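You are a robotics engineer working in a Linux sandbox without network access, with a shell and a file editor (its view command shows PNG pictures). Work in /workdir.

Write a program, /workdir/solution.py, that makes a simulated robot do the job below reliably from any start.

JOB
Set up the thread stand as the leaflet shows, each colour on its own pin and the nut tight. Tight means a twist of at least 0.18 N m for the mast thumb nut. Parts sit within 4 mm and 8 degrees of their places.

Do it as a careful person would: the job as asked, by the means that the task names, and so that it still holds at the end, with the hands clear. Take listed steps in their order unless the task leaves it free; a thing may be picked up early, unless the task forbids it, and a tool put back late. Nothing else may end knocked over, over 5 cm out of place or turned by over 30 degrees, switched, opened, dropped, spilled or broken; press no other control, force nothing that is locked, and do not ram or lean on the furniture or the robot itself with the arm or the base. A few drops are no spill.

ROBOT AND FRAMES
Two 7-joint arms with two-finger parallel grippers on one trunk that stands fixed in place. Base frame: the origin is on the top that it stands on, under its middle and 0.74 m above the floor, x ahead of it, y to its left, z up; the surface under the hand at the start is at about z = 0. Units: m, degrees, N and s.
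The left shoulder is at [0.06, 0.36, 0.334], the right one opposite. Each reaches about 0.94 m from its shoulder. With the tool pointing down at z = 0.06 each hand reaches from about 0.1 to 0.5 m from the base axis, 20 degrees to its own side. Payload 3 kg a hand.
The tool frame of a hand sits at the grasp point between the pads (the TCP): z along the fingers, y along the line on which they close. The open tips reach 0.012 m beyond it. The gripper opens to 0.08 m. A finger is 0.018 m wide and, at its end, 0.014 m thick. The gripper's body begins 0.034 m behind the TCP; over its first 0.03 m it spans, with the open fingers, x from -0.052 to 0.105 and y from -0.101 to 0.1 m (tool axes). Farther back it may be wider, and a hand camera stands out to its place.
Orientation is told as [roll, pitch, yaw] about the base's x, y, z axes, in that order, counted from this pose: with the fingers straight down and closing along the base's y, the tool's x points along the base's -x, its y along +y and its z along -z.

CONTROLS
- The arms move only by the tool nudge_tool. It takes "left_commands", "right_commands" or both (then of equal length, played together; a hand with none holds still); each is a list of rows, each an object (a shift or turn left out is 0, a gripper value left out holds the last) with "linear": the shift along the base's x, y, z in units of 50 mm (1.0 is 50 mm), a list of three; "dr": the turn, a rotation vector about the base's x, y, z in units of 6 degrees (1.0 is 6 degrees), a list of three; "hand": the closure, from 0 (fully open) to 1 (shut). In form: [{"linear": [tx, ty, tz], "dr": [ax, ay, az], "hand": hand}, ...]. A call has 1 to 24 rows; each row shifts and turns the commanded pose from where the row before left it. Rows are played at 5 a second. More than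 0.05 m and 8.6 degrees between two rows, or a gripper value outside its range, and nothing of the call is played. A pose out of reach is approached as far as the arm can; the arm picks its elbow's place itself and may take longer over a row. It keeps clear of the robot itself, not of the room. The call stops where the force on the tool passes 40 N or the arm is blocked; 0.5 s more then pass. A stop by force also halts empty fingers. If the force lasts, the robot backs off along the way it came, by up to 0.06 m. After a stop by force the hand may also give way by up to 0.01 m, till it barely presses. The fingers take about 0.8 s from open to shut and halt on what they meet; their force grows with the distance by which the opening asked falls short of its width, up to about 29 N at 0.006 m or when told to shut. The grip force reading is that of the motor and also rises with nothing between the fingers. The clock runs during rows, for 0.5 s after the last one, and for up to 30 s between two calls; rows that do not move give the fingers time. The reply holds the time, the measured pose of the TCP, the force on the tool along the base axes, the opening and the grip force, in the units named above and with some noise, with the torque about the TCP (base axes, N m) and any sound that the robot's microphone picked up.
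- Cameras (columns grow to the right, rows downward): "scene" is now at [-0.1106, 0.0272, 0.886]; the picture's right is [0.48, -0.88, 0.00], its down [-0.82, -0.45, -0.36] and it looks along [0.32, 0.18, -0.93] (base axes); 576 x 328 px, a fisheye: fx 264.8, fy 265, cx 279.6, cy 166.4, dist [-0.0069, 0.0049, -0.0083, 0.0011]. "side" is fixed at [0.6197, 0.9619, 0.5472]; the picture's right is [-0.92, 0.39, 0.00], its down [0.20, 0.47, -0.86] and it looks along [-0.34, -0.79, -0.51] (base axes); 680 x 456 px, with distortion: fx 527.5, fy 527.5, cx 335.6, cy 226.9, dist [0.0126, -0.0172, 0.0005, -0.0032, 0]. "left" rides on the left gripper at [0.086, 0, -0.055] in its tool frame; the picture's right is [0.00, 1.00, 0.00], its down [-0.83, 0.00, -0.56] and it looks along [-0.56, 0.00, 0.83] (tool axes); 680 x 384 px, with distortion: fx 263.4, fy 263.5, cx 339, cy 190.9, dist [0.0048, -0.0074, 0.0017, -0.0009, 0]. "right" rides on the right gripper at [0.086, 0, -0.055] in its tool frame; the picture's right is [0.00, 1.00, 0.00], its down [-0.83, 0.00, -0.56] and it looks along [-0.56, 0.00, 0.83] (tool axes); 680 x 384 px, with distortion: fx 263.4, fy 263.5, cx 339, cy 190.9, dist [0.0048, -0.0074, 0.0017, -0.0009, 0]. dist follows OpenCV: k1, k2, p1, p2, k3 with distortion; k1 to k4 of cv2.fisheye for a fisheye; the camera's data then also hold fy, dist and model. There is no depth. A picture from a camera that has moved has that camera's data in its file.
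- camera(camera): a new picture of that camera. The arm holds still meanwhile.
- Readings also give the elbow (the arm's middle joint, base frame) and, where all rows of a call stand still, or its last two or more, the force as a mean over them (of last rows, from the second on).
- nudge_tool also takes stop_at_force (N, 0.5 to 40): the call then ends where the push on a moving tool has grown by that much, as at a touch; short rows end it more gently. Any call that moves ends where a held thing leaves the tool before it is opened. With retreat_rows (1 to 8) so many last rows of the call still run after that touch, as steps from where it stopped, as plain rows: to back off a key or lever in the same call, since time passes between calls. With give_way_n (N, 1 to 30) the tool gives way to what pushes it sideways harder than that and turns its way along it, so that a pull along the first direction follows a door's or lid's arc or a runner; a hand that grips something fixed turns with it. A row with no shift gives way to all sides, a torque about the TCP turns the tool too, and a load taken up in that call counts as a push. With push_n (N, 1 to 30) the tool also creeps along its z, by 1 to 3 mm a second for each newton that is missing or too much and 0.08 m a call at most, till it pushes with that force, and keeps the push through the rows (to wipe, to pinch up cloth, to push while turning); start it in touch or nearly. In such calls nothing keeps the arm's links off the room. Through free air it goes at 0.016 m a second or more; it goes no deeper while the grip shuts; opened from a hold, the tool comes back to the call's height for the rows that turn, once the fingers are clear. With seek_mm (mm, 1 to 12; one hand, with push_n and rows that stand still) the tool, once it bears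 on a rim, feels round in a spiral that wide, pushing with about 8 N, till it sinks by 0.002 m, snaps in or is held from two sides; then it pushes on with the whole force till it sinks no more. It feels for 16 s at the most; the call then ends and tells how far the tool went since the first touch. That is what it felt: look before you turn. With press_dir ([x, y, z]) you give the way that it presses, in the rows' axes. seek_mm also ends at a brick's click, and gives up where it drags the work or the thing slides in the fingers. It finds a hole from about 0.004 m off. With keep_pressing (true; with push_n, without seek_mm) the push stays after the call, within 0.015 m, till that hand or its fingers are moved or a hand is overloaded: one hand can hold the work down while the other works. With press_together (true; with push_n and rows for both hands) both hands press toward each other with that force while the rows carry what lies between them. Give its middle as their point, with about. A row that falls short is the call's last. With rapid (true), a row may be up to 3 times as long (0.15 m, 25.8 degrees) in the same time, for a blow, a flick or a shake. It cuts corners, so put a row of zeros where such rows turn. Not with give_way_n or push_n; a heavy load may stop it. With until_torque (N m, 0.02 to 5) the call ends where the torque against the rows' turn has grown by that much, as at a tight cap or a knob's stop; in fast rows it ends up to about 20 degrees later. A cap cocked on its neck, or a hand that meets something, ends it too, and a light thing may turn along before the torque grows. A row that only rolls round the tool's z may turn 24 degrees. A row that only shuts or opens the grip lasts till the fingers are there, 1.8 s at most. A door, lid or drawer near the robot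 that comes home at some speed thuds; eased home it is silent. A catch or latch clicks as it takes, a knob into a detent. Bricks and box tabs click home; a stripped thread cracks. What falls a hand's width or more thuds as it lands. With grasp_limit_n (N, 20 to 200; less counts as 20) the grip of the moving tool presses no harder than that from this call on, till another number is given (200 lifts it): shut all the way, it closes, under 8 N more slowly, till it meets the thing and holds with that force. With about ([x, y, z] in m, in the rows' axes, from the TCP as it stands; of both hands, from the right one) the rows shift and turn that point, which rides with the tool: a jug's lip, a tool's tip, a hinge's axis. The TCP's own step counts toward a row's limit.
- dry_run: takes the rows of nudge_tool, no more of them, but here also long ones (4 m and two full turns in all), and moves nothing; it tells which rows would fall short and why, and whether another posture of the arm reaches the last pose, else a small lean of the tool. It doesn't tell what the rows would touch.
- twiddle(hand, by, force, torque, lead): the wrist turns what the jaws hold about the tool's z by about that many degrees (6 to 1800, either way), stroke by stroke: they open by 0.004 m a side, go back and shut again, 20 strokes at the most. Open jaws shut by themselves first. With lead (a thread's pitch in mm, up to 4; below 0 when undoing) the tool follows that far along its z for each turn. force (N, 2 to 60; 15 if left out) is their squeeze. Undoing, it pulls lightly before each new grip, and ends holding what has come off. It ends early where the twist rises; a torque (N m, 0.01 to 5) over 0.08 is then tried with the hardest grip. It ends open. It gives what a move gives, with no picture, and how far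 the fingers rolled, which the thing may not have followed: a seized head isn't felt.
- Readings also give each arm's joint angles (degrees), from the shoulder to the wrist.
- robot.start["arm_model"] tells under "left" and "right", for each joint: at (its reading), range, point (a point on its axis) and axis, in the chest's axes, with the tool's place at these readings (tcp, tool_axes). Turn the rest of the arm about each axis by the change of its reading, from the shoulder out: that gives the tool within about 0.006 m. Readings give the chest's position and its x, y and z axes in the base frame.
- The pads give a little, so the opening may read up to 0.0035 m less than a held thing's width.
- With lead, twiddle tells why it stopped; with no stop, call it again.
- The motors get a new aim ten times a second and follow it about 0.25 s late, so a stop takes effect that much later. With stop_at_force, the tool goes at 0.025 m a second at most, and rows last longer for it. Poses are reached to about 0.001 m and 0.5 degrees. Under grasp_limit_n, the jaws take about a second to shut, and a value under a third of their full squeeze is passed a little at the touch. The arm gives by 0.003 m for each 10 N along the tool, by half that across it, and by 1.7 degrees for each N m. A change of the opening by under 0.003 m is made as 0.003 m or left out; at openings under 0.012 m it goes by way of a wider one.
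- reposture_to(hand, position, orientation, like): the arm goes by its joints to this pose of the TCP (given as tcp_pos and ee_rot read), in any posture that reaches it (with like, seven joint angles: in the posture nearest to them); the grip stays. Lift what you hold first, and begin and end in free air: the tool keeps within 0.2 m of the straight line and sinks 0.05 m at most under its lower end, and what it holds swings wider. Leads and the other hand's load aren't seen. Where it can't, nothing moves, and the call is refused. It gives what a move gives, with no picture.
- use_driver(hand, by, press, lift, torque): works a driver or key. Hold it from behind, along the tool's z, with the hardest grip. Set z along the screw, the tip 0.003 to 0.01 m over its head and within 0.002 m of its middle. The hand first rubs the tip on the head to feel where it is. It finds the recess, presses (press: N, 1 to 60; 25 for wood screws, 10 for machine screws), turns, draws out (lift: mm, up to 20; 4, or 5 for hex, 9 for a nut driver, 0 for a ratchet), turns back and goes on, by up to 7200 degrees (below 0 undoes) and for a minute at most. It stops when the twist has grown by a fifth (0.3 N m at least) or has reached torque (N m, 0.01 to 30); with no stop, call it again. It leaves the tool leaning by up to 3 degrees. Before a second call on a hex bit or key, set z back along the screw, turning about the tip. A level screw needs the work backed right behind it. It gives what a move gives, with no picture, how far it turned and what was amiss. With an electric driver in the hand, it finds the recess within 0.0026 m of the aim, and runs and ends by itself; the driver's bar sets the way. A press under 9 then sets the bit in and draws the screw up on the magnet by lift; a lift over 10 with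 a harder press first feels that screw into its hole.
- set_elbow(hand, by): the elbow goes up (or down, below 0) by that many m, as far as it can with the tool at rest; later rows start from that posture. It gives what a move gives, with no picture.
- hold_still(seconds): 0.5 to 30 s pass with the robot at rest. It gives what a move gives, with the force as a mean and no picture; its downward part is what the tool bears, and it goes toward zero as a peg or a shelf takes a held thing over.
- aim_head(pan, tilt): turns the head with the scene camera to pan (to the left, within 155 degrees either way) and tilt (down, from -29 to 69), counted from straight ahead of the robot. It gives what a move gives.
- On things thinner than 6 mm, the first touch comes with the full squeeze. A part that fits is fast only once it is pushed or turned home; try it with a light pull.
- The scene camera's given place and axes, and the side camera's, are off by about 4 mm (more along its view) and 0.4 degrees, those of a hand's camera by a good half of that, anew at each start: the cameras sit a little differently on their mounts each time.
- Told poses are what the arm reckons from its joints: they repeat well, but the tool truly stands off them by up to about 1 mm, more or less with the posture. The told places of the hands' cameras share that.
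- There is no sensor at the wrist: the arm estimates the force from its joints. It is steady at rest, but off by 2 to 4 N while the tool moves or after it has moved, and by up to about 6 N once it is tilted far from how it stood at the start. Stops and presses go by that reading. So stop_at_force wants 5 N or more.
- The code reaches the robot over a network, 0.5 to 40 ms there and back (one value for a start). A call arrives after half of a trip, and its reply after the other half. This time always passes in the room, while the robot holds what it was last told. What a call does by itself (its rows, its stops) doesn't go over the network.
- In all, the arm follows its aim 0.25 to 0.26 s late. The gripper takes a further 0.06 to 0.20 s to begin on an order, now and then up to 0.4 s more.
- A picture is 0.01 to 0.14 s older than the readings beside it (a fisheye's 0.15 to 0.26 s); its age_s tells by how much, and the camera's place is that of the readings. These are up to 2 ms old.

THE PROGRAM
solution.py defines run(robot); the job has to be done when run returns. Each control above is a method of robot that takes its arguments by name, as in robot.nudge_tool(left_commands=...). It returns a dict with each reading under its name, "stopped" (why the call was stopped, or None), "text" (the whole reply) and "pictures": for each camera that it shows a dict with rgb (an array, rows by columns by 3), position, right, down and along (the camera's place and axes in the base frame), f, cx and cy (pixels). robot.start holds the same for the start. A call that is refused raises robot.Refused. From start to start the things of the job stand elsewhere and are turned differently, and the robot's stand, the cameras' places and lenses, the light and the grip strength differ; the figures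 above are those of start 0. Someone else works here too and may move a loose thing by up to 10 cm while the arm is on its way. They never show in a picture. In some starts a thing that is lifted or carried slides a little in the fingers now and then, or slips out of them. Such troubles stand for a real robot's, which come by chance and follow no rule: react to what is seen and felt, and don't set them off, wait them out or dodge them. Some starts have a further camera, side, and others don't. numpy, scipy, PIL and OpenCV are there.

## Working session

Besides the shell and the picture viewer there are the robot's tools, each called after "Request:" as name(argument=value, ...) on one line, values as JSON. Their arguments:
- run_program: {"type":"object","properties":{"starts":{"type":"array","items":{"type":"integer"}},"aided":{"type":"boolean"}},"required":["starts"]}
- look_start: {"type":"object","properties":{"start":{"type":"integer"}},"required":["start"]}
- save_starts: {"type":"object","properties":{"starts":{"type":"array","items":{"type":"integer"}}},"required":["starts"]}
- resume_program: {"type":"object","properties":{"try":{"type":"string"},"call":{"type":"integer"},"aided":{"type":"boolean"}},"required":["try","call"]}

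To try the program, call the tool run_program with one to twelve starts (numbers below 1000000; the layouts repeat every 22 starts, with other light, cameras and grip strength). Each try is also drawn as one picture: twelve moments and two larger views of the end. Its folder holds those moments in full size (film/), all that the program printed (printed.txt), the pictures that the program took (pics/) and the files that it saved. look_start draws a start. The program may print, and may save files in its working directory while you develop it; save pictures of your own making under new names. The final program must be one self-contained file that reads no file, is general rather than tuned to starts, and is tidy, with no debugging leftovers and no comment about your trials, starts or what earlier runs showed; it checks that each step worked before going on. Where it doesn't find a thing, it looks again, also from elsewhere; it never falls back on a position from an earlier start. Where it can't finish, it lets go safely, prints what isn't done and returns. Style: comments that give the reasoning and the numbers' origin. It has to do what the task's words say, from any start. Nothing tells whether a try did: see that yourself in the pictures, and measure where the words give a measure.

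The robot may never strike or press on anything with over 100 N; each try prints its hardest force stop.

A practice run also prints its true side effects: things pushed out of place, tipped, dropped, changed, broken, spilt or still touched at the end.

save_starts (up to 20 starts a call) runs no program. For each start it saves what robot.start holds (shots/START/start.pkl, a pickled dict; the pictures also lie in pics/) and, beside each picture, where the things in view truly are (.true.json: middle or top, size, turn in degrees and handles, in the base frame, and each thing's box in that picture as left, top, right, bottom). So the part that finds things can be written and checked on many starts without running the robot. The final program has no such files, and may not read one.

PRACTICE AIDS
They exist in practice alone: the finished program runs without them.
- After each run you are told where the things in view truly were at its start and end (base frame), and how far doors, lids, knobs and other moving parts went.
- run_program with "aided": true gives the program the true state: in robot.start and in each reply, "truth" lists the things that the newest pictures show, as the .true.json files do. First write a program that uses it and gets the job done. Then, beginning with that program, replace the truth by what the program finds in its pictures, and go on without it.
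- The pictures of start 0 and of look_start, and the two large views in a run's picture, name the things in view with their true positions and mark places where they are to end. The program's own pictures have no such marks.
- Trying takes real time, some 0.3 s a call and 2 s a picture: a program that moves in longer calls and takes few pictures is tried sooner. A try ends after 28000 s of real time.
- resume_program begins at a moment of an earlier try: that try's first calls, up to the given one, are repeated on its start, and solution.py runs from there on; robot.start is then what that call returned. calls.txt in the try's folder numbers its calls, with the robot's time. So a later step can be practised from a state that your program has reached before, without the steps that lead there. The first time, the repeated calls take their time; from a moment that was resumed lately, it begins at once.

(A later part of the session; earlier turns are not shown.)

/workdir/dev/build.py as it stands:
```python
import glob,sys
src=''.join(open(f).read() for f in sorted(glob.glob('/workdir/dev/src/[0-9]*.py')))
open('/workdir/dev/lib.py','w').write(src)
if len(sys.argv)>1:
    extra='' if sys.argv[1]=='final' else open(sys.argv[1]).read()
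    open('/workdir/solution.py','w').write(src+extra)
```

View /tmp/s227.png

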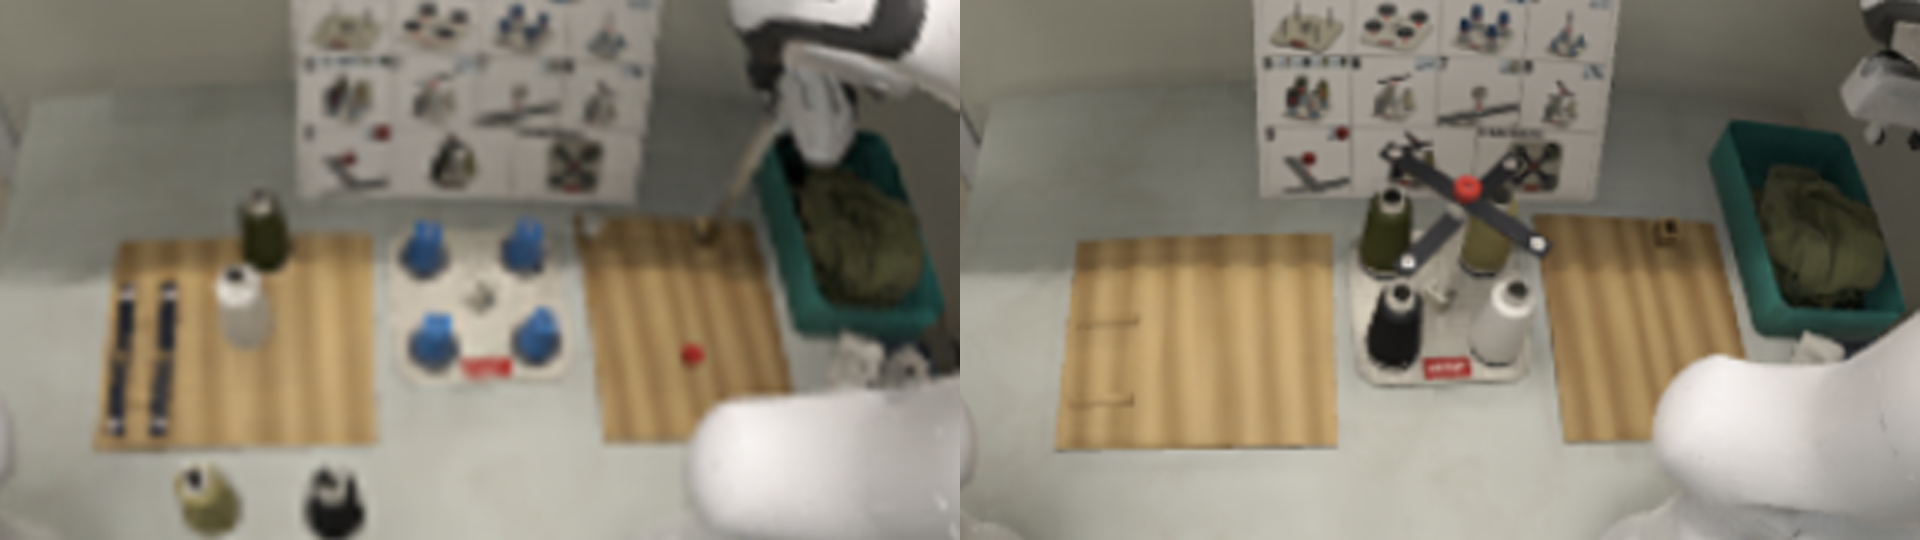

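View /tmp/end043.png

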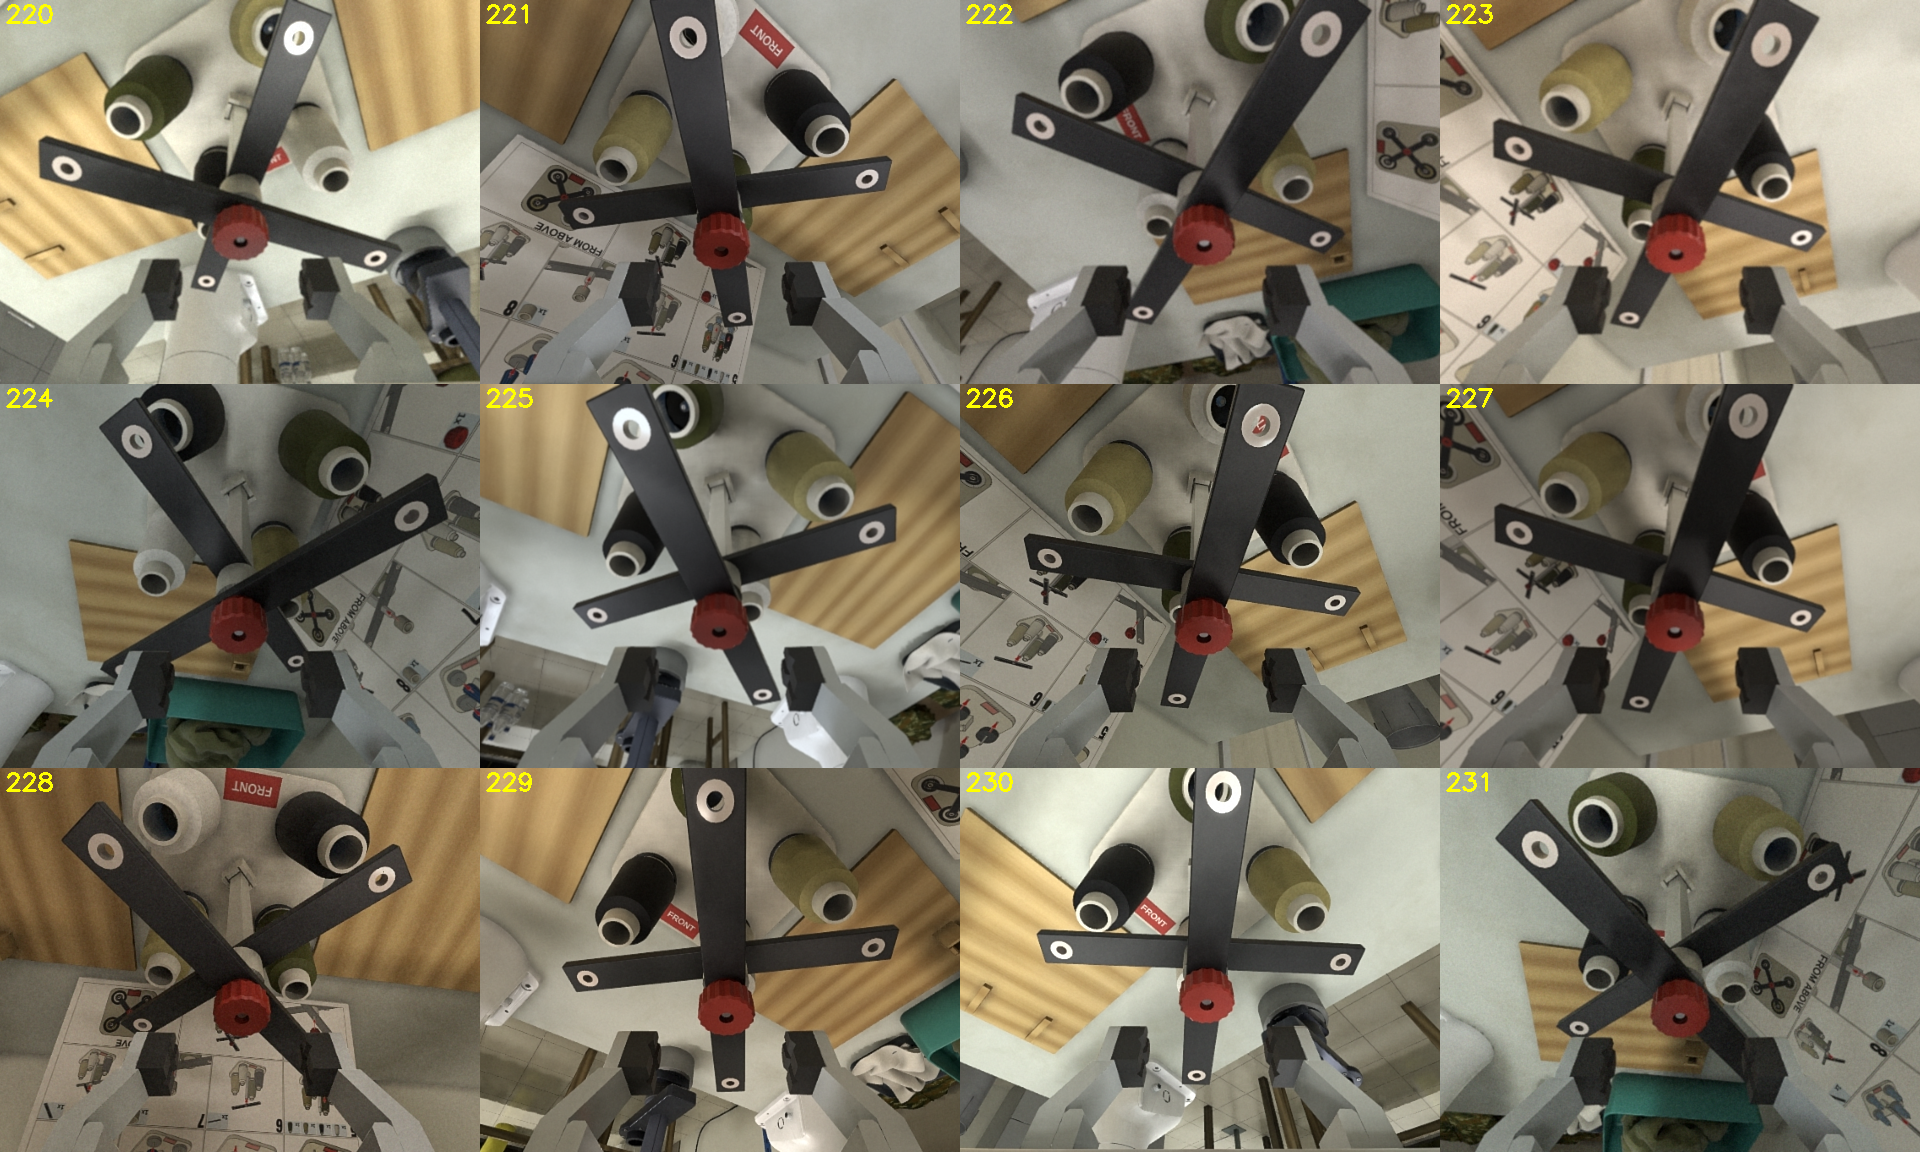

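Request:
run_program(starts=[232,233,234,235,236,237,238,239,240,241])

```text
start 232: the program ran to its end; ended at 700 s after 383 calls; force stops 0; side effects: none; picture: runs/044_start232/film.png
truly, at the start (base frame, m): thread stand base middle [0.366, 0.059, 0.045], turned -91.0 degrees; cone pad middle [0.213, -0.109, 0.013], turned -102.0 degrees; cone holder middle [0.42, -0.11, 0.033], turned -90.0 degrees; overlock cone middle [0.446, 0.349, 0.067], turned -12.0 degrees; cone pad middle [0.282, -0.288, 0.013], turned -178.0 degrees; cone holder middle [0.403, -0.198, 0.033], turned -146.0 degrees; overlock cone middle [0.25, 0.362, 0.067], turned 14.0 degrees; cone pad middle [0.139, -0.245, 0.005], turned 94.0 degrees; cone holder middle [0.415, -0.285, 0.033], turned -90.0 degrees; overlock cone middle [0.172, 0.266, 0.063], turned 55.0 degrees; cone pad middle [0.34, -0.112, 0.013], turned -90.0 degrees; cone holder middle [0.495, -0.119, 0.033], turned 13.0 degrees; overlock cone middle [0.445, 0.256, 0.067], turned -10.0 degrees; square mast middle [0.483, -0.245, 0.118], turned -90.0 degrees; thread guide arm middle [0.316, 0.43, 0.018], turned -3.0 degrees; thread guide arm middle [0.319, 0.479, 0.018], turned -3.0 degrees
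truly, at the end (base frame, m): thread stand base middle [0.366, 0.059, 0.045], turned -91.0 degrees; cone pad middle [0.307, 0.001, 0.019], turned -62.0 degrees; cone holder middle [0.308, 0.117, 0.049], turned -60.0 degrees; overlock cone middle [0.446, 0.349, 0.067], turned -12.0 degrees; cone pad middle [0.424, 0.115, 0.019], turned -121.0 degrees; cone holder middle [0.307, 0.001, 0.049], turned -117.0 degrees; overlock cone middle [0.25, 0.362, 0.067], turned 14.0 degrees; cone pad middle [0.424, 0.0, 0.019], turned 172.0 degrees; cone holder middle [0.716, -0.273, 0.019], turned -101.0 degrees; overlock cone middle [0.172, 0.266, 0.063], turned 55.0 degrees; cone pad middle [0.309, 0.117, 0.019], turned -69.0 degrees; cone holder middle [0.425, 0.116, 0.049], turned 40.0 degrees; overlock cone middle [0.445, 0.256, 0.067], turned -10.0 degrees; square mast middle [0.483, -0.245, 0.118], turned -90.0 degrees; thread guide arm middle [0.316, 0.43, 0.018], turned -3.0 degrees; thread guide arm middle [0.319, 0.479, 0.018], turned -3.0 degrees
Once more: the holder has slipped out of the fingers.
Once more: no way is found to take a holder.
Once more: no way is found to take a holder.
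Once more: no way is found to take a holder.
Stopping: no way is found to take a holder.
Not done: holder for khaki, mast, black cone, white cone, green cone, khaki cone, lower guide arm, spacer, upper guide arm, nut, tightening the nut.

start 233: the program ran to its end; ended at 1335 s after 629 calls; force stops 0; side effects: none; picture: runs/044_start233/film.png
truly, at the start (base frame, m): thread stand base middle [0.355, 0.05, 0.045], turned -90.0 degrees; cone pad middle [0.253, -0.112, 0.013], turned -90.0 degrees; cone holder middle [0.42, -0.11, 0.033], turned -90.0 degrees; overlock cone middle [0.47, 0.209, 0.067], turned 143.0 degrees; cone pad middle [0.305, -0.197, 0.013], turned -29.0 degrees; cone holder middle [0.394, -0.211, 0.033], turned -14.0 degrees; overlock cone middle [0.263, 0.318, 0.067], turned -90.0 degrees; cone pad middle [0.153, -0.245, 0.005], turned 72.0 degrees; cone holder middle [0.444, -0.303, 0.033], turned -169.0 degrees; overlock cone middle [0.306, 0.212, 0.067], turned 108.0 degrees; cone pad middle [0.34, -0.112, 0.013], turned -90.0 degrees; cone holder middle [0.494, -0.131, 0.033], turned -139.0 degrees; overlock cone middle [0.431, 0.336, 0.067], turned 172.0 degrees; square mast middle [0.483, -0.245, 0.118], turned -90.0 degrees; thread guide arm middle [0.32, 0.41, 0.018], turned 0.0 degrees; thread guide arm middle [0.32, 0.46, 0.018], turned 0.0 degrees
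truly, at the end (base frame, m): thread stand base middle [0.355, 0.05, 0.045], turned -90.0 degrees; cone pad middle [0.296, -0.008, 0.019], turned -70.0 degrees; cone holder middle [0.297, 0.109, 0.049], turned -60.0 degrees; overlock cone middle [0.413, 0.109, 0.083], turned 113.0 degrees; cone pad middle [0.413, 0.109, 0.019], turned -30.0 degrees; cone holder middle [0.297, -0.007, 0.049], turned 16.0 degrees; overlock cone middle [0.413, -0.009, 0.083], turned -169.0 degrees; cone pad middle [0.413, -0.008, 0.019], turned 122.0 degrees; cone holder middle [0.413, -0.008, 0.049], turned -118.0 degrees; overlock cone middle [0.296, 0.108, 0.083], turned 108.0 degrees; cone pad middle [0.297, 0.108, 0.019], turned -50.0 degrees; cone holder middle [0.413, 0.108, 0.049], turned -108.0 degrees; overlock cone middle [0.296, -0.007, 0.083], turned 62.0 degrees; square mast middle [0.355, 0.05, 0.124], turned -45.0 degrees; thread guide arm middle [0.356, 0.05, 0.217], turned -136.0 degrees; thread guide arm middle [0.355, 0.05, 0.193], turned -45.0 degrees
The thread stand is set up, and its nut is tight.

start 234: the program ran to its end; ended at 1430 s after 667 calls; force stops 0; side effects: none; picture: runs/044_start234/film.png
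truly, at the start (base frame, m): thread stand base middle [0.376, -0.155, 0.045], turned -91.0 degrees; cone pad middle [0.253, -0.312, 0.013], turned -90.0 degrees; cone holder middle [0.471, -0.311, 0.033], turned 78.0 degrees; overlock cone middle [0.391, 0.009, 0.067], turned -156.0 degrees; cone pad middle [0.282, -0.416, 0.013], turned 65.0 degrees; cone holder middle [0.415, -0.39, 0.033], turned -90.0 degrees; overlock cone middle [0.24, 0.143, 0.067], turned 150.0 degrees; cone pad middle [0.146, -0.515, 0.005], turned -138.0 degrees; cone holder middle [0.41, -0.458, 0.033], turned -165.0 degrees; overlock cone middle [0.169, 0.016, 0.059], turned 89.0 degrees; cone pad middle [0.34, -0.312, 0.013], turned -90.0 degrees; cone holder middle [0.485, -0.392, 0.033], turned 138.0 degrees; overlock cone middle [0.435, 0.121, 0.067], turned -6.0 degrees; square mast middle [0.483, -0.445, 0.118], turned -90.0 degrees; thread guide arm middle [0.32, 0.21, 0.018], turned 0.0 degrees; thread guide arm middle [0.32, 0.26, 0.018], turned 0.0 degrees
truly, at the end (base frame, m): thread stand base middle [0.376, -0.155, 0.045], turned -91.0 degrees; cone pad middle [0.435, -0.098, 0.019], turned -162.0 degrees; cone holder middle [0.316, -0.212, 0.049], turned 38.0 degrees; overlock cone middle [0.435, -0.099, 0.083], turned -117.0 degrees; cone pad middle [0.316, -0.212, 0.019], turned 102.0 degrees; cone holder middle [0.319, -0.095, 0.049], turned -111.0 degrees; overlock cone middle [0.433, -0.215, 0.083], turned 169.0 degrees; cone pad middle [0.433, -0.214, 0.019], turned -39.0 degrees; cone holder middle [0.435, -0.098, 0.049], turned -116.0 degrees; overlock cone middle [0.319, -0.096, 0.083], turned -152.0 degrees; cone pad middle [0.319, -0.096, 0.019],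 turned -34.0 degrees; cone holder middle [0.433, -0.215, 0.049], turned 157.0 degrees; overlock cone middle [0.317, -0.212, 0.083], turned -112.0 degrees; square mast middle [0.376, -0.155, 0.124], turned -46.0 degrees; thread guide arm middle [0.376, -0.155, 0.193], turned -46.0 degrees; thread guide arm middle [0.376, -0.155, 0.217], turned 44.0 degrees
The nut has met the rim of its seat.
The nut has met the rim of its seat.
The thread stand is set up, and its nut is tight.

start 235: the program ran to its end; ended at 1010 s after 546 calls; force stops 1, the hardest at 40 N; side effects: none; picture: runs/044_start235/film.png
truly, at the start (base frame, m): thread stand base middle [0.355, 0.15, 0.045], turned -90.0 degrees; cone pad middle [0.151, -0.012, 0.005], turned -124.0 degrees; cone holder middle [0.42, -0.01, 0.033], turned -90.0 degrees; overlock cone middle [0.408, 0.31, 0.067], turned 153.0 degrees; cone pad middle [0.253, -0.1, 0.013], turned -90.0 degrees; cone holder middle [0.397, -0.115, 0.033], turned 11.0 degrees; overlock cone middle [0.231, 0.424, 0.067], turned -79.0 degrees; cone pad middle [0.146, -0.162, 0.005], turned -136.0 degrees; cone holder middle [0.415, -0.185, 0.033], turned -90.0 degrees; overlock cone middle [0.304, 0.324, 0.067], turned 93.0 degrees; cone pad middle [0.34, -0.012, 0.013], turned -90.0 degrees; cone holder middle [0.498, -0.048, 0.033], turned 16.0 degrees; overlock cone middle [0.424, 0.423, 0.067], turned -85.0 degrees; square mast middle [0.483, -0.145, 0.118], turned -90.0 degrees; thread guide arm middle [0.32, 0.51, 0.018], turned 0.0 degrees; thread guide arm middle [0.32, 0.56, 0.018], turned 0.0 degrees
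truly, at the end (base frame, m): thread stand base middle [0.355, 0.15, 0.045], turned -90.0 degrees; cone pad middle [0.296, 0.092, 0.019], turned -141.0 degrees; cone holder middle [0.297, 0.209, 0.049], turned -71.0 degrees; overlock cone middle [0.413, 0.208, 0.083], turned 113.0 degrees; cone pad middle [0.413, 0.208, 0.019], turned -59.0 degrees; cone holder middle [0.296, 0.092, 0.049], turned 41.0 degrees; overlock cone middle [0.413, 0.091, 0.083], turned -179.0 degrees; cone pad middle [0.413, 0.093, 0.019], turned -103.0 degrees; cone holder middle [0.413, 0.092, 0.049], turned -49.0 degrees; overlock cone middle [0.52, 0.365, 0.026], turned -8.0 degrees; cone pad middle [0.297, 0.209, 0.019], turned -60.0 degrees; cone holder middle [0.413, 0.209, 0.049], turned 56.0 degrees; overlock cone middle [0.296, 0.092, 0.083], turned 155.0 degrees; square mast middle [0.355, 0.15, 0.124], turned -45.0 degrees; thread guide arm middle [0.32, 0.51, 0.018], turned 0.0 degrees; thread guide arm middle [0.32, 0.56, 0.018], turned 0.0 degrees
Once more: the cone has slipped out of the fingers.
Once more: no way is found to take a cone.
Once more: no way is found to take a cone.
Once more: no way is found to take a cone.
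Stopping: no way is found to take a cone.
Not done: black cone, lower guide arm, spacer, upper guide arm, nut, tightening the nut.

start 236: the program ran to its end; ended at 1394 s after 662 calls; force stops 0; side effects: none; picture: runs/044_start236/film.png
truly, at the start (base frame, m): thread stand base middle [0.355, -0.15, 0.045], turned -90.0 degrees; cone pad middle [0.253, -0.312, 0.013], turned -90.0 degrees; cone holder middle [0.42, -0.31, 0.033], turned -90.0 degrees; overlock cone middle [0.42, 0.018, 0.067], turned 124.0 degrees; cone pad middle [0.253, -0.4, 0.013], turned -90.0 degrees; cone holder middle [0.386, -0.418, 0.033], turned -111.0 degrees; overlock cone middle [0.28, 0.099, 0.067], turned -1.0 degrees; cone pad middle [0.169, -0.501, 0.005], turned 64.0 degrees; cone holder middle [0.478, -0.505, 0.033], turned -166.0 degrees; overlock cone middle [0.107, 0.021, 0.059], turned -81.0 degrees; cone pad middle [0.335, -0.304, 0.013], turned -49.0 degrees; cone holder middle [0.49, -0.371, 0.033], turned 157.0 degrees; overlock cone middle [0.449, 0.135, 0.067], turned -61.0 degrees; square mast middle [0.483, -0.445, 0.118], turned -90.0 degrees; thread guide arm middle [0.32, 0.21, 0.018], turned 0.0 degrees; thread guide arm middle [0.32, 0.26, 0.018], turned 0.0 degrees
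truly, at the end (base frame, m): thread stand base middle [0.355, -0.15, 0.045], turned -90.0 degrees; cone pad middle [0.413, -0.092, 0.019], turned -124.0 degrees; cone holder middle [0.297, -0.092, 0.049], turned -50.0 degrees; overlock cone middle [0.413, -0.091, 0.083], turned -177.0 degrees; cone pad middle [0.297, -0.208, 0.019], turned -50.0 degrees; cone holder middle [0.413, -0.091, 0.049], turned -59.0 degrees; overlock cone middle [0.412, -0.208, 0.083], turned -21.0 degrees; cone pad middle [0.413, -0.208, 0.019], turned 151.0 degrees; cone holder middle [0.413, -0.208, 0.049], turned -107.0 degrees; overlock cone middle [0.296, -0.092, 0.083], turned 40.0 degrees; cone pad middle [0.297, -0.092, 0.019], turned -40.0 degrees; cone holder middle [0.298, -0.208, 0.049], turned 47.0 degrees; overlock cone middle [0.296, -0.208, 0.083], turned -172.0 degrees; square mast middle [0.355, -0.15, 0.124], turned -44.0 degrees; thread guide arm middle [0.355, -0.15, 0.193], turned -45.0 degrees; thread guide arm middle [0.355, -0.15, 0.217], turned 45.0 degrees
Once more: a holder is not where it was.
The thread stand is set up, and its nut is tight.

start 237: the program ran to its end; ended at 1554 s after 730 calls; force stops 0; side effects: none; picture: runs/044_start237/film.png
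truly, at the start (base frame, m): thread stand base middle [0.347, 0.051, 0.045], turned -86.0 degrees; cone pad middle [0.253, -0.112, 0.013], turned -90.0 degrees; cone holder middle [0.42, -0.11, 0.033], turned -90.0 degrees; overlock cone middle [0.36, 0.234, 0.067], turned -90.0 degrees; cone pad middle [0.291, -0.255, 0.013], turned 9.0 degrees; cone holder middle [0.375, -0.203, 0.033], turned 170.0 degrees; overlock cone middle [0.245, 0.345, 0.067], turned -6.0 degrees; cone pad middle [0.166, -0.247, 0.005], turned -168.0 degrees; cone holder middle [0.415, -0.285, 0.033], turned -90.0 degrees; overlock cone middle [0.234, 0.237, 0.067], turned 146.0 degrees; cone pad middle [0.34, -0.112, 0.013], turned -90.0 degrees; cone holder middle [0.485, -0.16, 0.033], turned -90.0 degrees; overlock cone middle [0.405, 0.323, 0.067], turned 3.0 degrees; square mast middle [0.483, -0.245, 0.118], turned -90.0 degrees; thread guide arm middle [0.323, 0.422, 0.018], turned 0.0 degrees; thread guide arm middle [0.322, 0.472, 0.018], turned 0.0 degrees
truly, at the end (base frame, m): thread stand base middle [0.347, 0.051, 0.045], turned -86.0 degrees; cone pad middle [0.292, -0.011, 0.019], turned -66.0 degrees; cone holder middle [0.401, 0.112, 0.049], turned -87.0 degrees; overlock cone middle [0.4, 0.114, 0.083], turned -106.0 degrees; cone pad middle [0.401, 0.113, 0.019], turned -17.0 degrees; cone holder middle [0.286, 0.104, 0.049], turned -158.0 degrees; overlock cone middle [0.409, -0.003, 0.083], turned -71.0 degrees; cone pad middle [0.409, -0.003, 0.019], turned 174.0 degrees; cone holder middle [0.409, -0.004, 0.049], turned -36.0 degrees; overlock cone middle [0.285, 0.104, 0.083], turned 49.0 degrees; cone pad middle [0.285, 0.105, 0.019], turned -69.0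 degrees; cone holder middle [0.293, -0.01, 0.049], turned -57.0 degrees; overlock cone middle [0.292, -0.011, 0.083], turned -124.0 degrees; square mast middle [0.347, 0.051, 0.124], turned -42.0 degrees; thread guide arm middle [0.347, 0.051, 0.217], turned -136.0 degrees; thread guide arm middle [0.347, 0.051, 0.193], turned -43.0 degrees
Once more: things have changed round a pad.
Once more: the pad has slipped out of the fingers.
Once more: a nut is not where it was.
Once more: the right arm finds no way there.
Once more: the right arm finds no way there.
Once more: the right arm finds no way there.
Elsewhere: the right arm finds no way there.
Elsewhere: the right arm finds no way there.
Once more: things have changed round a nut.
The thread stand is set up, and its nut is tight.

start 238: the program ran to its end; ended at 1555 s after 740 calls; force stops 0; side effects: none; picture: runs/044_start238/film.png
truly, at the start (base frame, m): thread stand base middle [0.29, -0.046, 0.045], turned -92.0 degrees; cone pad middle [0.108, -0.205, 0.005], turned 56.0 degrees; cone holder middle [0.358, -0.2, 0.033], turned 5.0 degrees; overlock cone middle [0.391, 0.139, 0.067], turned 166.0 degrees; cone pad middle [0.209, -0.217, 0.013], turned -70.0 degrees; cone holder middle [0.377, -0.294, 0.033], turned -30.0 degrees; overlock cone middle [0.108, 0.222, 0.059], turned 152.0 degrees; cone pad middle [0.185, -0.384, 0.013], turned -144.0 degrees; cone holder middle [0.332, -0.398, 0.033], turned 33.0 degrees; overlock cone middle [0.087, 0.118, 0.059], turned -94.0 degrees; cone pad middle [0.29, -0.212, 0.013], turned -90.0 degrees; cone holder middle [0.44, -0.4, 0.033], turned 126.0 degrees; overlock cone middle [0.322, 0.245, 0.067], turned 173.0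 degrees; square mast middle [0.433, -0.345, 0.118], turned -90.0 degrees; thread guide arm middle [0.27, 0.31, 0.018], turned 0.0 degrees; thread guide arm middle [0.27, 0.36, 0.018], turned 0.0 degrees
truly, at the end (base frame, m): thread stand base middle [0.29, -0.046, 0.045], turned -92.0 degrees; cone pad middle [0.351, 0.01, 0.019], turned 106.0 degrees; cone holder middle [0.234, 0.015, 0.049], turned 63.0 degrees; overlock cone middle [0.35, 0.01, 0.083], turned 125.0 degrees; cone pad middle [0.229, -0.102, 0.019], turned -62.0 degrees; cone holder middle [0.23, -0.101, 0.049], turned -52.0 degrees; overlock cone middle [0.346, -0.107, 0.083], turned -171.0 degrees; cone pad middle [0.346, -0.107, 0.019], turned -175.0 degrees; cone holder middle [0.35, 0.01, 0.049], turned -180.0 degrees; overlock cone middle [0.234, 0.014, 0.083], turned -56.0 degrees; cone pad middle [0.234, 0.015, 0.019], turned -91.0 degrees; cone holder middle [0.345, -0.107, 0.049], turned -16.0 degrees; overlock cone middle [0.229, -0.101, 0.083], turned 130.0 degrees; square mast middle [0.29, -0.046, 0.124], turned -47.0 degrees; thread guide arm middle [0.29, -0.046, 0.193], turned -48.0 degrees; thread guide arm middle [0.29, -0.045, 0.217], turned -138.0 degrees
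Once more: a cone is not where it was.
A picture is left out: the left arm finds no way there
Once more: the guide arm has slipped out of the fingers.
The thread stand is set up, and its nut is tight.

start 239: the program ran to its end; ended at 1334 s after 628 calls; force stops 0; side effects: none; picture: runs/044_start239/film.png
truly, at the start (base frame, m): thread stand base middle [0.355, 0.0, 0.045], turned -90.0 degrees; cone pad middle [0.253, -0.162, 0.013], turned -90.0 degrees; cone holder middle [0.42, -0.16, 0.033], turned -90.0 degrees; overlock cone middle [0.391, 0.155, 0.067], turned 32.0 degrees; cone pad middle [0.214, -0.239, 0.013], turned -166.0 degrees; cone holder middle [0.391, -0.241, 0.033], turned -87.0 degrees; overlock cone middle [0.263, 0.268, 0.067], turned -90.0 degrees; cone pad middle [0.225, -0.366, 0.013], turned -104.0 degrees; cone holder middle [0.439, -0.348, 0.033], turned -61.0 degrees; overlock cone middle [0.134, 0.191, 0.059], turned 117.0 degrees; cone pad middle [0.34, -0.162, 0.013], turned -90.0 degrees; cone holder middle [0.496, -0.2, 0.033], turned -38.0 degrees; overlock cone middle [0.439, 0.294, 0.067], turned -34.0 degrees; square mast middle [0.483, -0.295, 0.118], turned -90.0 degrees; thread guide arm middle [0.32, 0.36, 0.018], turned 0.0 degrees; thread guide arm middle [0.32, 0.41, 0.018], turned 0.0 degrees
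truly, at the end (base frame, m): thread stand base middle [0.355, 0.0, 0.045], turned -90.0 degrees; cone pad middle [0.297, -0.057, 0.019], turned -80.0 degrees; cone holder middle [0.414, 0.058, 0.049], turned -70.0 degrees; overlock cone middle [0.413, 0.058, 0.083], turned 12.0 degrees; cone pad middle [0.414, 0.058, 0.019], turned 135.0 degrees; cone holder middle [0.297, 0.059, 0.049], turned -37.0 degrees; overlock cone middle [0.413, -0.057, 0.083], turned -129.0 degrees; cone pad middle [0.414, -0.057, 0.019], turned -110.0 degrees; cone holder middle [0.413, -0.057, 0.049], turned -21.0 degrees; overlock cone middle [0.297, 0.059, 0.083], turned 6.0 degrees; cone pad middle [0.297, 0.058, 0.019], turned -62.0 degrees; cone holder middle [0.296, -0.058, 0.049], turned -8.0 degrees; overlock cone middle [0.296, -0.057, 0.083], turned -144.0 degrees; square mast middle [0.355, 0.0, 0.124], turned -44.0 degrees; thread guide arm middle [0.355, 0.0, 0.217], turned 50.0 degrees; thread guide arm middle [0.355, 0.0, 0.193], turned -45.0 degrees
Once more: things have changed round a pad.
The thread stand is set up, and its nut is tight.

start 240: the program ran to its end; ended at 1862 s after 955 calls; force stops 0; side effects: none; picture: runs/044_start240/film.png
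truly, at the start (base frame, m): thread stand base middle [0.343, 0.148, 0.045], turned -91.0 degrees; cone pad middle [0.217, -0.014, 0.013], turned 45.0 degrees; cone holder middle [0.376, -0.015, 0.033], turned -179.0 degrees; overlock cone middle [0.456, 0.373, 0.067], turned 150.0 degrees; cone pad middle [0.253, -0.1, 0.013], turned -90.0 degrees; cone holder middle [0.424, -0.074, 0.033], turned 1.0 degrees; overlock cone middle [0.232, 0.422, 0.067], turned 163.0 degrees; cone pad middle [0.137, -0.227, 0.005], turned -42.0 degrees; cone holder middle [0.437, -0.2, 0.033], turned 7.0 degrees; overlock cone middle [0.258, 0.336, 0.067], turned -95.0 degrees; cone pad middle [0.343, -0.177, 0.013], turned 178.0 degrees; cone holder middle [0.485, -0.06, 0.033], turned -90.0 degrees; overlock cone middle [0.354, 0.44, 0.067], turned -64.0 degrees; square mast middle [0.483, -0.145, 0.118], turned -90.0 degrees; thread guide arm middle [0.33, 0.519, 0.018], turned -5.0 degrees; thread guide arm middle [0.334, 0.569, 0.018], turned -5.0 degrees
truly, at the end (base frame, m): thread stand base middle [0.343, 0.149, 0.045], turned -91.0 degrees; cone pad middle [0.286, 0.207, 0.019], turned 44.0 degrees; cone holder middle [0.286, 0.208, 0.049], turned -159.0 degrees; overlock cone middle [0.402, 0.205, 0.083], turned 99.0 degrees; cone pad middle [0.402, 0.206, 0.019], turned -82.0 degrees; cone holder middle [0.402, 0.206, 0.049], turned 20.0 degrees; overlock cone middle [0.4, 0.09, 0.083], turned 61.0 degrees; cone pad middle [0.401, 0.089, 0.019], turned -114.0 degrees; cone holder middle [0.4, 0.089, 0.049], turned 46.0 degrees; overlock cone middle [0.287, 0.208, 0.083], turned 137.0 degrees; cone pad middle [0.284, 0.092, 0.019], turned -156.0 degrees; cone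 holder middle [0.284, 0.092, 0.049], turned -50.0 degrees; overlock cone middle [0.284, 0.092, 0.083], turned -155.0 degrees; square mast middle [0.343, 0.149, 0.124], turned -46.0 degrees; thread guide arm middle [0.343, 0.149, 0.217], turned 44.0 degrees; thread guide arm middle [0.343, 0.148, 0.193], turned -45.0 degrees
Once more: things have changed round a cone.
Once more: the nut has slipped out of the fingers.
Once more: the left arm is kept from going there.
Once more: the nut has slipped out of the fingers.
Once more: the nut has slipped out of the fingers.
Once more: no way is found to take a nut.
Once more: things have changed round a nut.
Once more: no way is found to take a nut.
Once more: the hand met something on its way down to a nut.
Once more: things have changed round a nut.
Once more: no way is found to take a nut.
Once more: the hand met something on its way down to a nut.
Once more: things have changed round a nut.
Stopping: the tries are used up.
Not done: nut, tightening the nut.

start 241: the program ran to its end; ended at 1441 s after 671 calls; force stops 0; side effects: none; picture: runs/044_start241/film.png
truly, at the start (base frame, m): thread stand base middle [0.355, -0.045, 0.045], turned -89.0 degrees; cone pad middle [0.253, -0.212, 0.013], turned -90.0 degrees; cone holder middle [0.465, -0.229, 0.033], turned 170.0 degrees; overlock cone middle [0.376, 0.118, 0.067], turned -1.0 degrees; cone pad middle [0.256, -0.288, 0.013], turned -92.0 degrees; cone holder middle [0.415, -0.29, 0.033], turned -90.0 degrees; overlock cone middle [0.263, 0.218, 0.067], turned -90.0 degrees; cone pad middle [0.202, -0.379, 0.011], turned -80.0 degrees; cone holder middle [0.473, -0.393, 0.033], turned 172.0 degrees; overlock cone middle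 [0.117, 0.19, 0.059], turned -140.0 degrees; cone pad middle [0.34, -0.212, 0.013], turned -90.0 degrees; cone holder middle [0.302, -0.437, 0.03], turned -178.0 degrees; overlock cone middle [0.426, 0.208, 0.067], turned -180.0 degrees; square mast middle [0.483, -0.345, 0.118], turned -90.0 degrees; thread guide arm middle [0.32, 0.31, 0.018], turned 0.0 degrees; thread guide arm middle [0.32, 0.36, 0.018], turned 0.0 degrees
truly, at the end (base frame, m): thread stand base middle [0.355, -0.045, 0.045], turned -89.0 degrees; cone pad middle [0.296, 0.012, 0.019], turned -81.0 degrees; cone holder middle [0.299, -0.105, 0.049], turned -159.0 degrees; overlock cone middle [0.411, 0.015, 0.083], turned -11.0 degrees; cone pad middle [0.412, 0.014, 0.019], turned -13.0 degrees; cone holder middle [0.295, 0.012, 0.049], turned -69.0 degrees; overlock cone middle [0.414, -0.103, 0.083], turned -79.0 degrees; cone pad middle [0.414, -0.102, 0.019], turned -118.0 degrees; cone holder middle [0.412, 0.015, 0.049], turned -136.0 degrees; overlock cone middle [0.296, 0.011, 0.083], turned -9.0 degrees; cone pad middle [0.299, -0.104, 0.019], turned -87.0 degrees; cone holder middle [0.414, -0.103, 0.049], turned -57.0 degrees; overlock cone middle [0.298, -0.104, 0.083], turned 72.0 degrees; square mast middle [0.355, -0.045, 0.124], turned -45.0 degrees; thread guide arm middle [0.356, -0.045, 0.193], turned -45.0 degrees; thread guide arm middle [0.356, -0.045, 0.217], turned 45.0 degrees
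Once more: things have changed round a pad.
The thread stand is set up, and its nut is tight.
```

```bash
cd /workdir; cp solution.py dev/solution_044.py; cat dev/dbg.py; cat dev/mkres.py; cat dev/res.py | head -80; cat dev/tools.py | head -90
```

```text
# ======== DEBUG ========
import pickle, time, builtins, traceback
np.set_printoptions(precision=1, suppress=True, linewidth=200)
_J = []
def heading(frame): return np.arctan2(frame[1, 0], frame[0, 0])
def _t(): return f"[{_J[0].readings['time_s']:6.1f} {time.process_time():4.0f} c{_N[0]} p{_N[1]}]"
_N = [0, 0]
def print(*a): builtins.print(_t(), *a, flush=True)
def _log(*a):
    with open('log.txt', 'a') as f: builtins.print(_t(), *a, file=f)
_p = print
def print(*a): _p(*a); _log('>>>', *a)
def _d(p): return f"{p.shape.name} {p.pose[:3,3]*1e3} tilt {tilt(p.pose)/DEG:.1f} yaw {heading(p.pose)/DEG:.1f} s{p.score:.2f}"
def _rooms(s, qs): return ((s.world.self_room(s.hand, qs, s.posture(other_hand(s.hand))).min(axis=1)+s.world.margins-MARGINS)*1e3).round()
def _keep(s, q, what):
    with open('postures.pkl', 'ab') as f: pickle.dump((s.hand, q, s.posture(other_hand(s.hand)), s.gap, what), f)
_call = Rig.call
def call(s, control, **k):
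    t = s.readings['time_s']; q = s.posture(s.hand); _N[0] += 1
    try: r = _call(s, control, **k)
    except Mishap as e:
        like = np.radians(k['like']) * s.world.arms[s.hand].signs if 'like' in k else q
        _log('REFUSED', control, s.hand, str(e)[25:], np.array(k.get('position', [0]))*1e3, 'q', np.degrees(like).round(), 'rooms', _rooms(s, strides(q, like, .2))); _keep(s, like, 'refused'); raise
    x = ''
    if control == 'reposture_to':
        like = np.radians(k['like']) * s.world.arms[s.hand].signs
        x = f"dq {np.degrees(like-q).round()} err {np.degrees(abs(like-s.posture(s.hand)).max()):.1f} rooms {_rooms(s, strides(q, like, .2))}"
    else: x = ' '.join(f'{a}={b}' for a, b in k.items() if 'commands' not in a)
    R = s.readings; _keep(s, s.posture(s.hand), 'ok')
    if 'short' in R['text'] or 'reach' in R['text']: _log('SHORT', 'q', np.degrees(s.posture(s.hand)).round(), _rooms(s, s.posture(s.hand)[None]), [l for l in R['text'].split('\n') if 'short' in l or 'reach' in l]); _keep(s, s.posture(s.hand), 'short')
    _log(f"  {control[:5]} {s.hand[0]} {R['time_s']-t:.1f}s {s.tool[:3,3]*1e3} {np.array(R[s.hand+'_ee_rot'])} F{np.array(R[s.hand+'_ft_force'])} gap {s.gap*1e3:.1f} {x}", (r or '')[:200 if control == 'twiddle' else 70], *re.findall(r'heard.*', R['text']))
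    return r
Rig.call = call
_look = Rig.look
def look(s):
    rep = s.robot.camera(camera=s.hand); _N[1] += 1; _N[0] += 1
    pic = rep['pictures'][s.hand]
    v = View(pic, s.cameras[s.hand], s.tool, s.gap); v.n = _N[1]
    with open('looks.pkl', 'ab') as f:
        pickle.dump(dict(n=_N[1], hand=s.hand, tool=s.tool, gap=s.gap, offset=v.camera.offset, gains=v.camera.gains, pic={a: b for a, b in pic.items() if a != 'rgb'},
                     parts=[(p.shape.name, p.pose, p is s.load) for p in s.world.parts], hold=s.hold, truth=rep.get('truth')), f)
    _log('  look', _N[1]); s._truth = rep.get('truth')
    return v
Rig.look = look
def _err(s, p):
    ts = [t for t in (s._truth or []) if p.shape.name.split()[-1] == t['name'].split()[-1]]
    if not ts: return ''
    m = p.middle if p.shape is not BASE else p.pose[:3, 3] + UP * .045
    t = min(ts, key=lambda t: np.linalg.norm(m - t['centre']))
    return f"ERR {(m - t['centre'])*1e3} tt {t['tilt']} ty {t['yaw']}"
def _wrap(cls, name, after):
    old = getattr(cls, name)
    def new(s, *a, **k):
        r = old(s, *a, **k); after(s, r, *a); return r
    setattr(cls, name, new)
_wrap(Watch, 'survey', lambda s, r: [_log('SURVEY', _d(p), np.median(p.tints, axis=0)*100 if p.tints else '') for p in s.world.parts] and print('survey', len(s.world.parts), 'parts'))
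_wrap(Watch, 'calibrate', lambda s, r, *a: _log('CAL', *[(c.offset[:3]*1e3, c.offset[3:]/DEG*10) for c in s.cameras.values()], _d(s.known(BASE)[0]), _err(s, s.known(BASE)[0])))
_wrap(Watch, 'track', lambda s, r, seat, v: _log('TRACK', [x.n for x in v], _d(s.known(BASE)[0]), _err(s, s.known(BASE)[0]), '|', _d(s.known(MAST)[0]) + _err(s, s.known(MAST)[0]) if seat.carrier is MAST else ''))
_wrap(Watch, 'look_at_load', lambda s, r: _log('LOAD', r.n, f'{s.load.score:.2f}', 'hold', s.hold[:3,3]*1e3, turn_of(s.hold[:3,:3].T @ s._h0[:3,:3])/DEG, 'moved', (inverse(s.hold)[:3,3]-inverse(s._h0)[:3,3])*1e3, _err(s, s.load)))
_wrap(Watch, 'sits', lambda s, r, seat, v: _log('SITS', r, [x.n for x in v], _d(seat.part), 'off', (inverse(s.place_of(seat)) @ _F[0])[:3,3]*1e3, _err(s, seat.part)))
_wrap(Job, 'choose', lambda s, r, seats: _log('PLAN', r.hand, _d(r.part), '->', r.seat.name if r.seat else 'STAGE', f'cost {r.cost:.1f}'))
_wrap(Job, 'thread', lambda s, r, seat, *a: _log('THREAD', r, f'height {s.height_over(seat)*1e3:.1f} entry {seat.entry*1e3:.0f}'))
def _took(s, r, plan): s._h0 = s.hold; _log('TOOK', _d(s.load), f'gap {s.gap*1e3:.1f} lean {180-tilt(s.hold)/DEG:.0f}')
_wrap(Job, 'take', _took)
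_watch = Watch.watch
def watch(s, v):
    b = [(p, p.pose) for p in s.world.parts]; _watch(s, v)
    for p, T in b:
        if distance(p.pose, T) > 1e-4 and p is not s.load: _log('MOVED', _d(p), f'by {distance(p.pose, T)*1e3:.0f}')
Watch.watch = watch
_F = [None]; _bf = best_fit
def best_fit(part, *a, **k):
    r = _bf(part, *a, **k); _F[0] = part.pose; return r
_init = Rig.__init__
def init(s, robot): _init(s, robot); _J[:] = [s]
Rig.__init__ = init
_run = run
def run(robot):
    try: _run(robot)
    except Exception: print(traceback.format_exc())
    print('END')
_wrap(Watch, 'find_mast', lambda s, r, v: _log('MAST', [(_d(m), _err(s, m)) for m in s.known(MAST)]))
"""python3 mkres.py RUN LOOK HAND 'python code run on job j before do_step' -> solution.py that resumes with the state at that look"""
import sys,base64,subprocess
from tools import *
name,n,hand=sys.argv[1],int(sys.argv[2]),sys.argv[3];code=sys.argv[4] if len(sys.argv)>4 else ''
r=Run(name);s=int(r.dir.split('start')[-1]);st=pickle.load(open(f'/workdir/shots/{s%22}/start.pkl','rb'))
first=next(k for k in sorted(r.L) if any(a=='mast' for a,_,_ in r.L[k]['parts']))
tints={}
j=job_at(r,first);j.hand=None
last=max(k for k in r.L if k<=n)
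j=job_at(r,n)
for k in range(first,n):
    if r.L[k]['hand']=='left' or k<30:
        try: j.note_threads(r[k][0])
        except Exception as e: pass
state=dict(start={k:st[k] for k in ('arm_model','chest position','chest axes')},mast=[p for a,p,_ in r.L[first]['parts'] if a=='mast'][0],
  parts=[(p.shape.name,p.pose,p.tints,p is j.load) for p in j.world.parts],hand=hand,hold=r.L[n]['hold'],
  cams={h:[(l['offset'],l['gains']) for k,l in r.L.items() if l['hand']==h][-1] for h in HANDS})
extra=open('dbg.py').read()+f'''
import base64
_S = pickle.loads(base64.b64decode({base64.b64encode(pickle.dumps(state))!r}))
_SH = {{s.name: s for s in COUNTS}}
def _resume(j):
    j.hand = _S['hand']; j.world.furnish(Part(MAST, _S['mast'])); j.overviews = 1
    for h in HANDS: j.cameras[h].offset, j.cameras[h].gains = _S['cams'][h]
    for a, p, t, load in _S['parts']:
        q = Part(_SH[a], p); q.tints = t; q.score = .8; j.world.parts.append(q)
        if load: j.load = q; j.hold = j.grasp = j._h0 = _S['hold']; j.width = j.gap
    for s in j.seats:
        if j.known(s.carrier):
            s.part = next((p for p in j.known(s.shape) if p is not j.load and np.linalg.norm((p.pose - j.place_of(s))[:3, 3]) < .008), None)
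    j.parked[other_hand(j.hand)] = j.posture(other_hand(j.hand))
    exec({code!r})
Watch.survey = _resume
_winit = World.__init__
World.__init__ = lambda s, start: _winit(s, dict(_S['start'], **{{k: start[k] for k in _S['start'] if k in start}}))
'''
open('/tmp/res_extra.py','w').write(extra);subprocess.run(['python3','build.py','/tmp/res_extra.py'])
import pickle,sys,time
sys.path.insert(0,'/workdir/dev');sys.path.insert(0,'/workdir')
from lib import *
from mont import mont
np.set_printoptions(precision=1,suppress=True,linewidth=170)
MOUNT=pose([.086,0,-.055],turn(turn_of(np.c_[[0,1,0],[-.83,0,-.56],[-.56,0,.83]])))
def view(run,name,cam,gap=.08):
    p=pickle.load(open(f'/workdir/runs/{run}/{name}.pkl','rb'))[0]
    told=pose(p['position'],turn(turn_of(np.c_[p['right'],p['down'],p['along']])))
    return View(p,cam,told@inverse(MOUNT),gap)
def P(shape,x,y,z=0,yaw=0): return Part(shape,pose(np.array([x,y,z])*MM,about_z(yaw*DEG)))
def desc(p): return f"{p.shape.name} {(p.pose[:3,3]*1e3)} tilt {tilt(p.pose)/DEG:.1f} yaw {heading(p.pose)/DEG:.1f}"
def overlay(v,parts,others=(),size=330,crop=True):
    uvs=[];cols=[]
    for p in parts:
        pts,n,off,cl,sh=matches(p,v,2,in_the_way(p,v,list(others)+list(parts)))
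        if len(pts): uvs.append(v.pixels(carry(inverse(v.pose),pts)));cols+= [(0,255,0) if c>.5 and abs(o)<.8 else (0,0,255) for o,c in zip(off,cl)]
    uv=np.concatenate(uvs) if uvs else np.zeros((0,2))
    if crop and len(uv):
        c=(uv.min(0)+uv.max(0))/2; sc=size/((uv.max(0)-uv.min(0)).max()*1.15+10); sz=(size,size)
    else: c=np.array([340,192]);sc=1;sz=(680,384)
    A=np.array([[-sc,0,sz[0]/2+sc*c[0]],[0,-sc,sz[1]/2+sc*c[1]]])
    im=cv2.warpAffine(np.clip(v.image,0,255).astype(np.uint8)[...,::-1].copy(),A,sz,flags=cv2.INTER_CUBIC)
    for a,col in zip(uv@A[:,:2].T+A[:,2],cols): cv2.circle(im,tuple(np.round(a*16).astype(int)),16 if crop else 8,col,-1,cv2.LINE_AA,4)
    return im
def save(ims,cols,labels=None): mont(ims,cols,'/workdir/pics/m.png',labels)
import glob,re
SH={s.name:s for s in (BASE,MAST,ARM,PAD,HOLDER,CONE,SPACER,NUT)}
class Run:
    """Looks of a try made with dbg.py: r=Run('016_start4'); v,parts,load,L=r[19]"""
    def __init__(s,name):
        s.dir=glob.glob(f'/workdir/runs/{name}*')[0];s.L={};f=open(s.dir+'/looks.pkl','rb')
        try:
            while True: l=pickle.load(f);s.L[l['n']]=l
        except EOFError: pass
        s.files=sorted((p for p in glob.glob(s.dir+'/pics/*.png') if not p.split('/')[-1].startswith('000')),key=lambda p:int(p.split('/')[-1].split('_')[0]));s.cams={h:Camera() for h in HANDS}
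    def __getitem__(s,n):
        l=s.L[n];cam=s.cams[l['hand']];cam.offset=l['offset'].copy();cam.gains=l['gains']
        v=View(dict(l['pic'],rgb=cv2.imread(s.files[n-1])[...,::-1].copy()),cam,l['tool'],l['gap']);v.n=n
        parts=[Part(SH[a],p) for a,p,_ in l['parts']];load=next((p for p,x in zip(parts,l['parts']) if x[2]),None)
        return v,parts,load,l
def world_of(r,n):
    """World as it was at look n of a Run."""
    s=int(r.dir.split('start')[-1]);w=World(pickle.load(open(f'/workdir/shots/{s%22}/start.pkl','rb')))
    first=next(k for k in sorted(r.L) if any(a=='mast' for a,_,_ in r.L[k]['parts']))
    w.furnish([Part(MAST,p) for a,p,_ in r.L[first]['parts'] if a=='mast'][0]);w.parts=r[n][1];return w
def calibrated(r,ns):
    vs=[r[n][0] for n in ns]
    for h in HANDS: r.cams[h].offset=[l for l in r.L.values() if l['hand']==h][-1]['offset'].copy()
    return vs
def job_at(r,n):
    """A Job without a robot, as it was at look n; parts within 8 mm of a seat count as seated."""
    j=Job.__new__(Job);j.world=world_of(r,n);j.steps=leaflet();j.seats=[a for b in j.steps for a in b];j.cameras=r.cams
    j.load=next((p for p,x in zip(j.world.parts,r.L[n]['parts']) if x[2]),None)
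    for s in j.seats:
        if j.known(s.carrier):
            s.part=next((p for p in j.known(s.shape) if p is not j.load and np.linalg.norm((p.pose-j.place_of(s))[:3,3])<.008),None)
    return j

def heading(frame): return np.arctan2(frame[1, 0], frame[0, 0])cat: dev/res.py: No such file or directory
```

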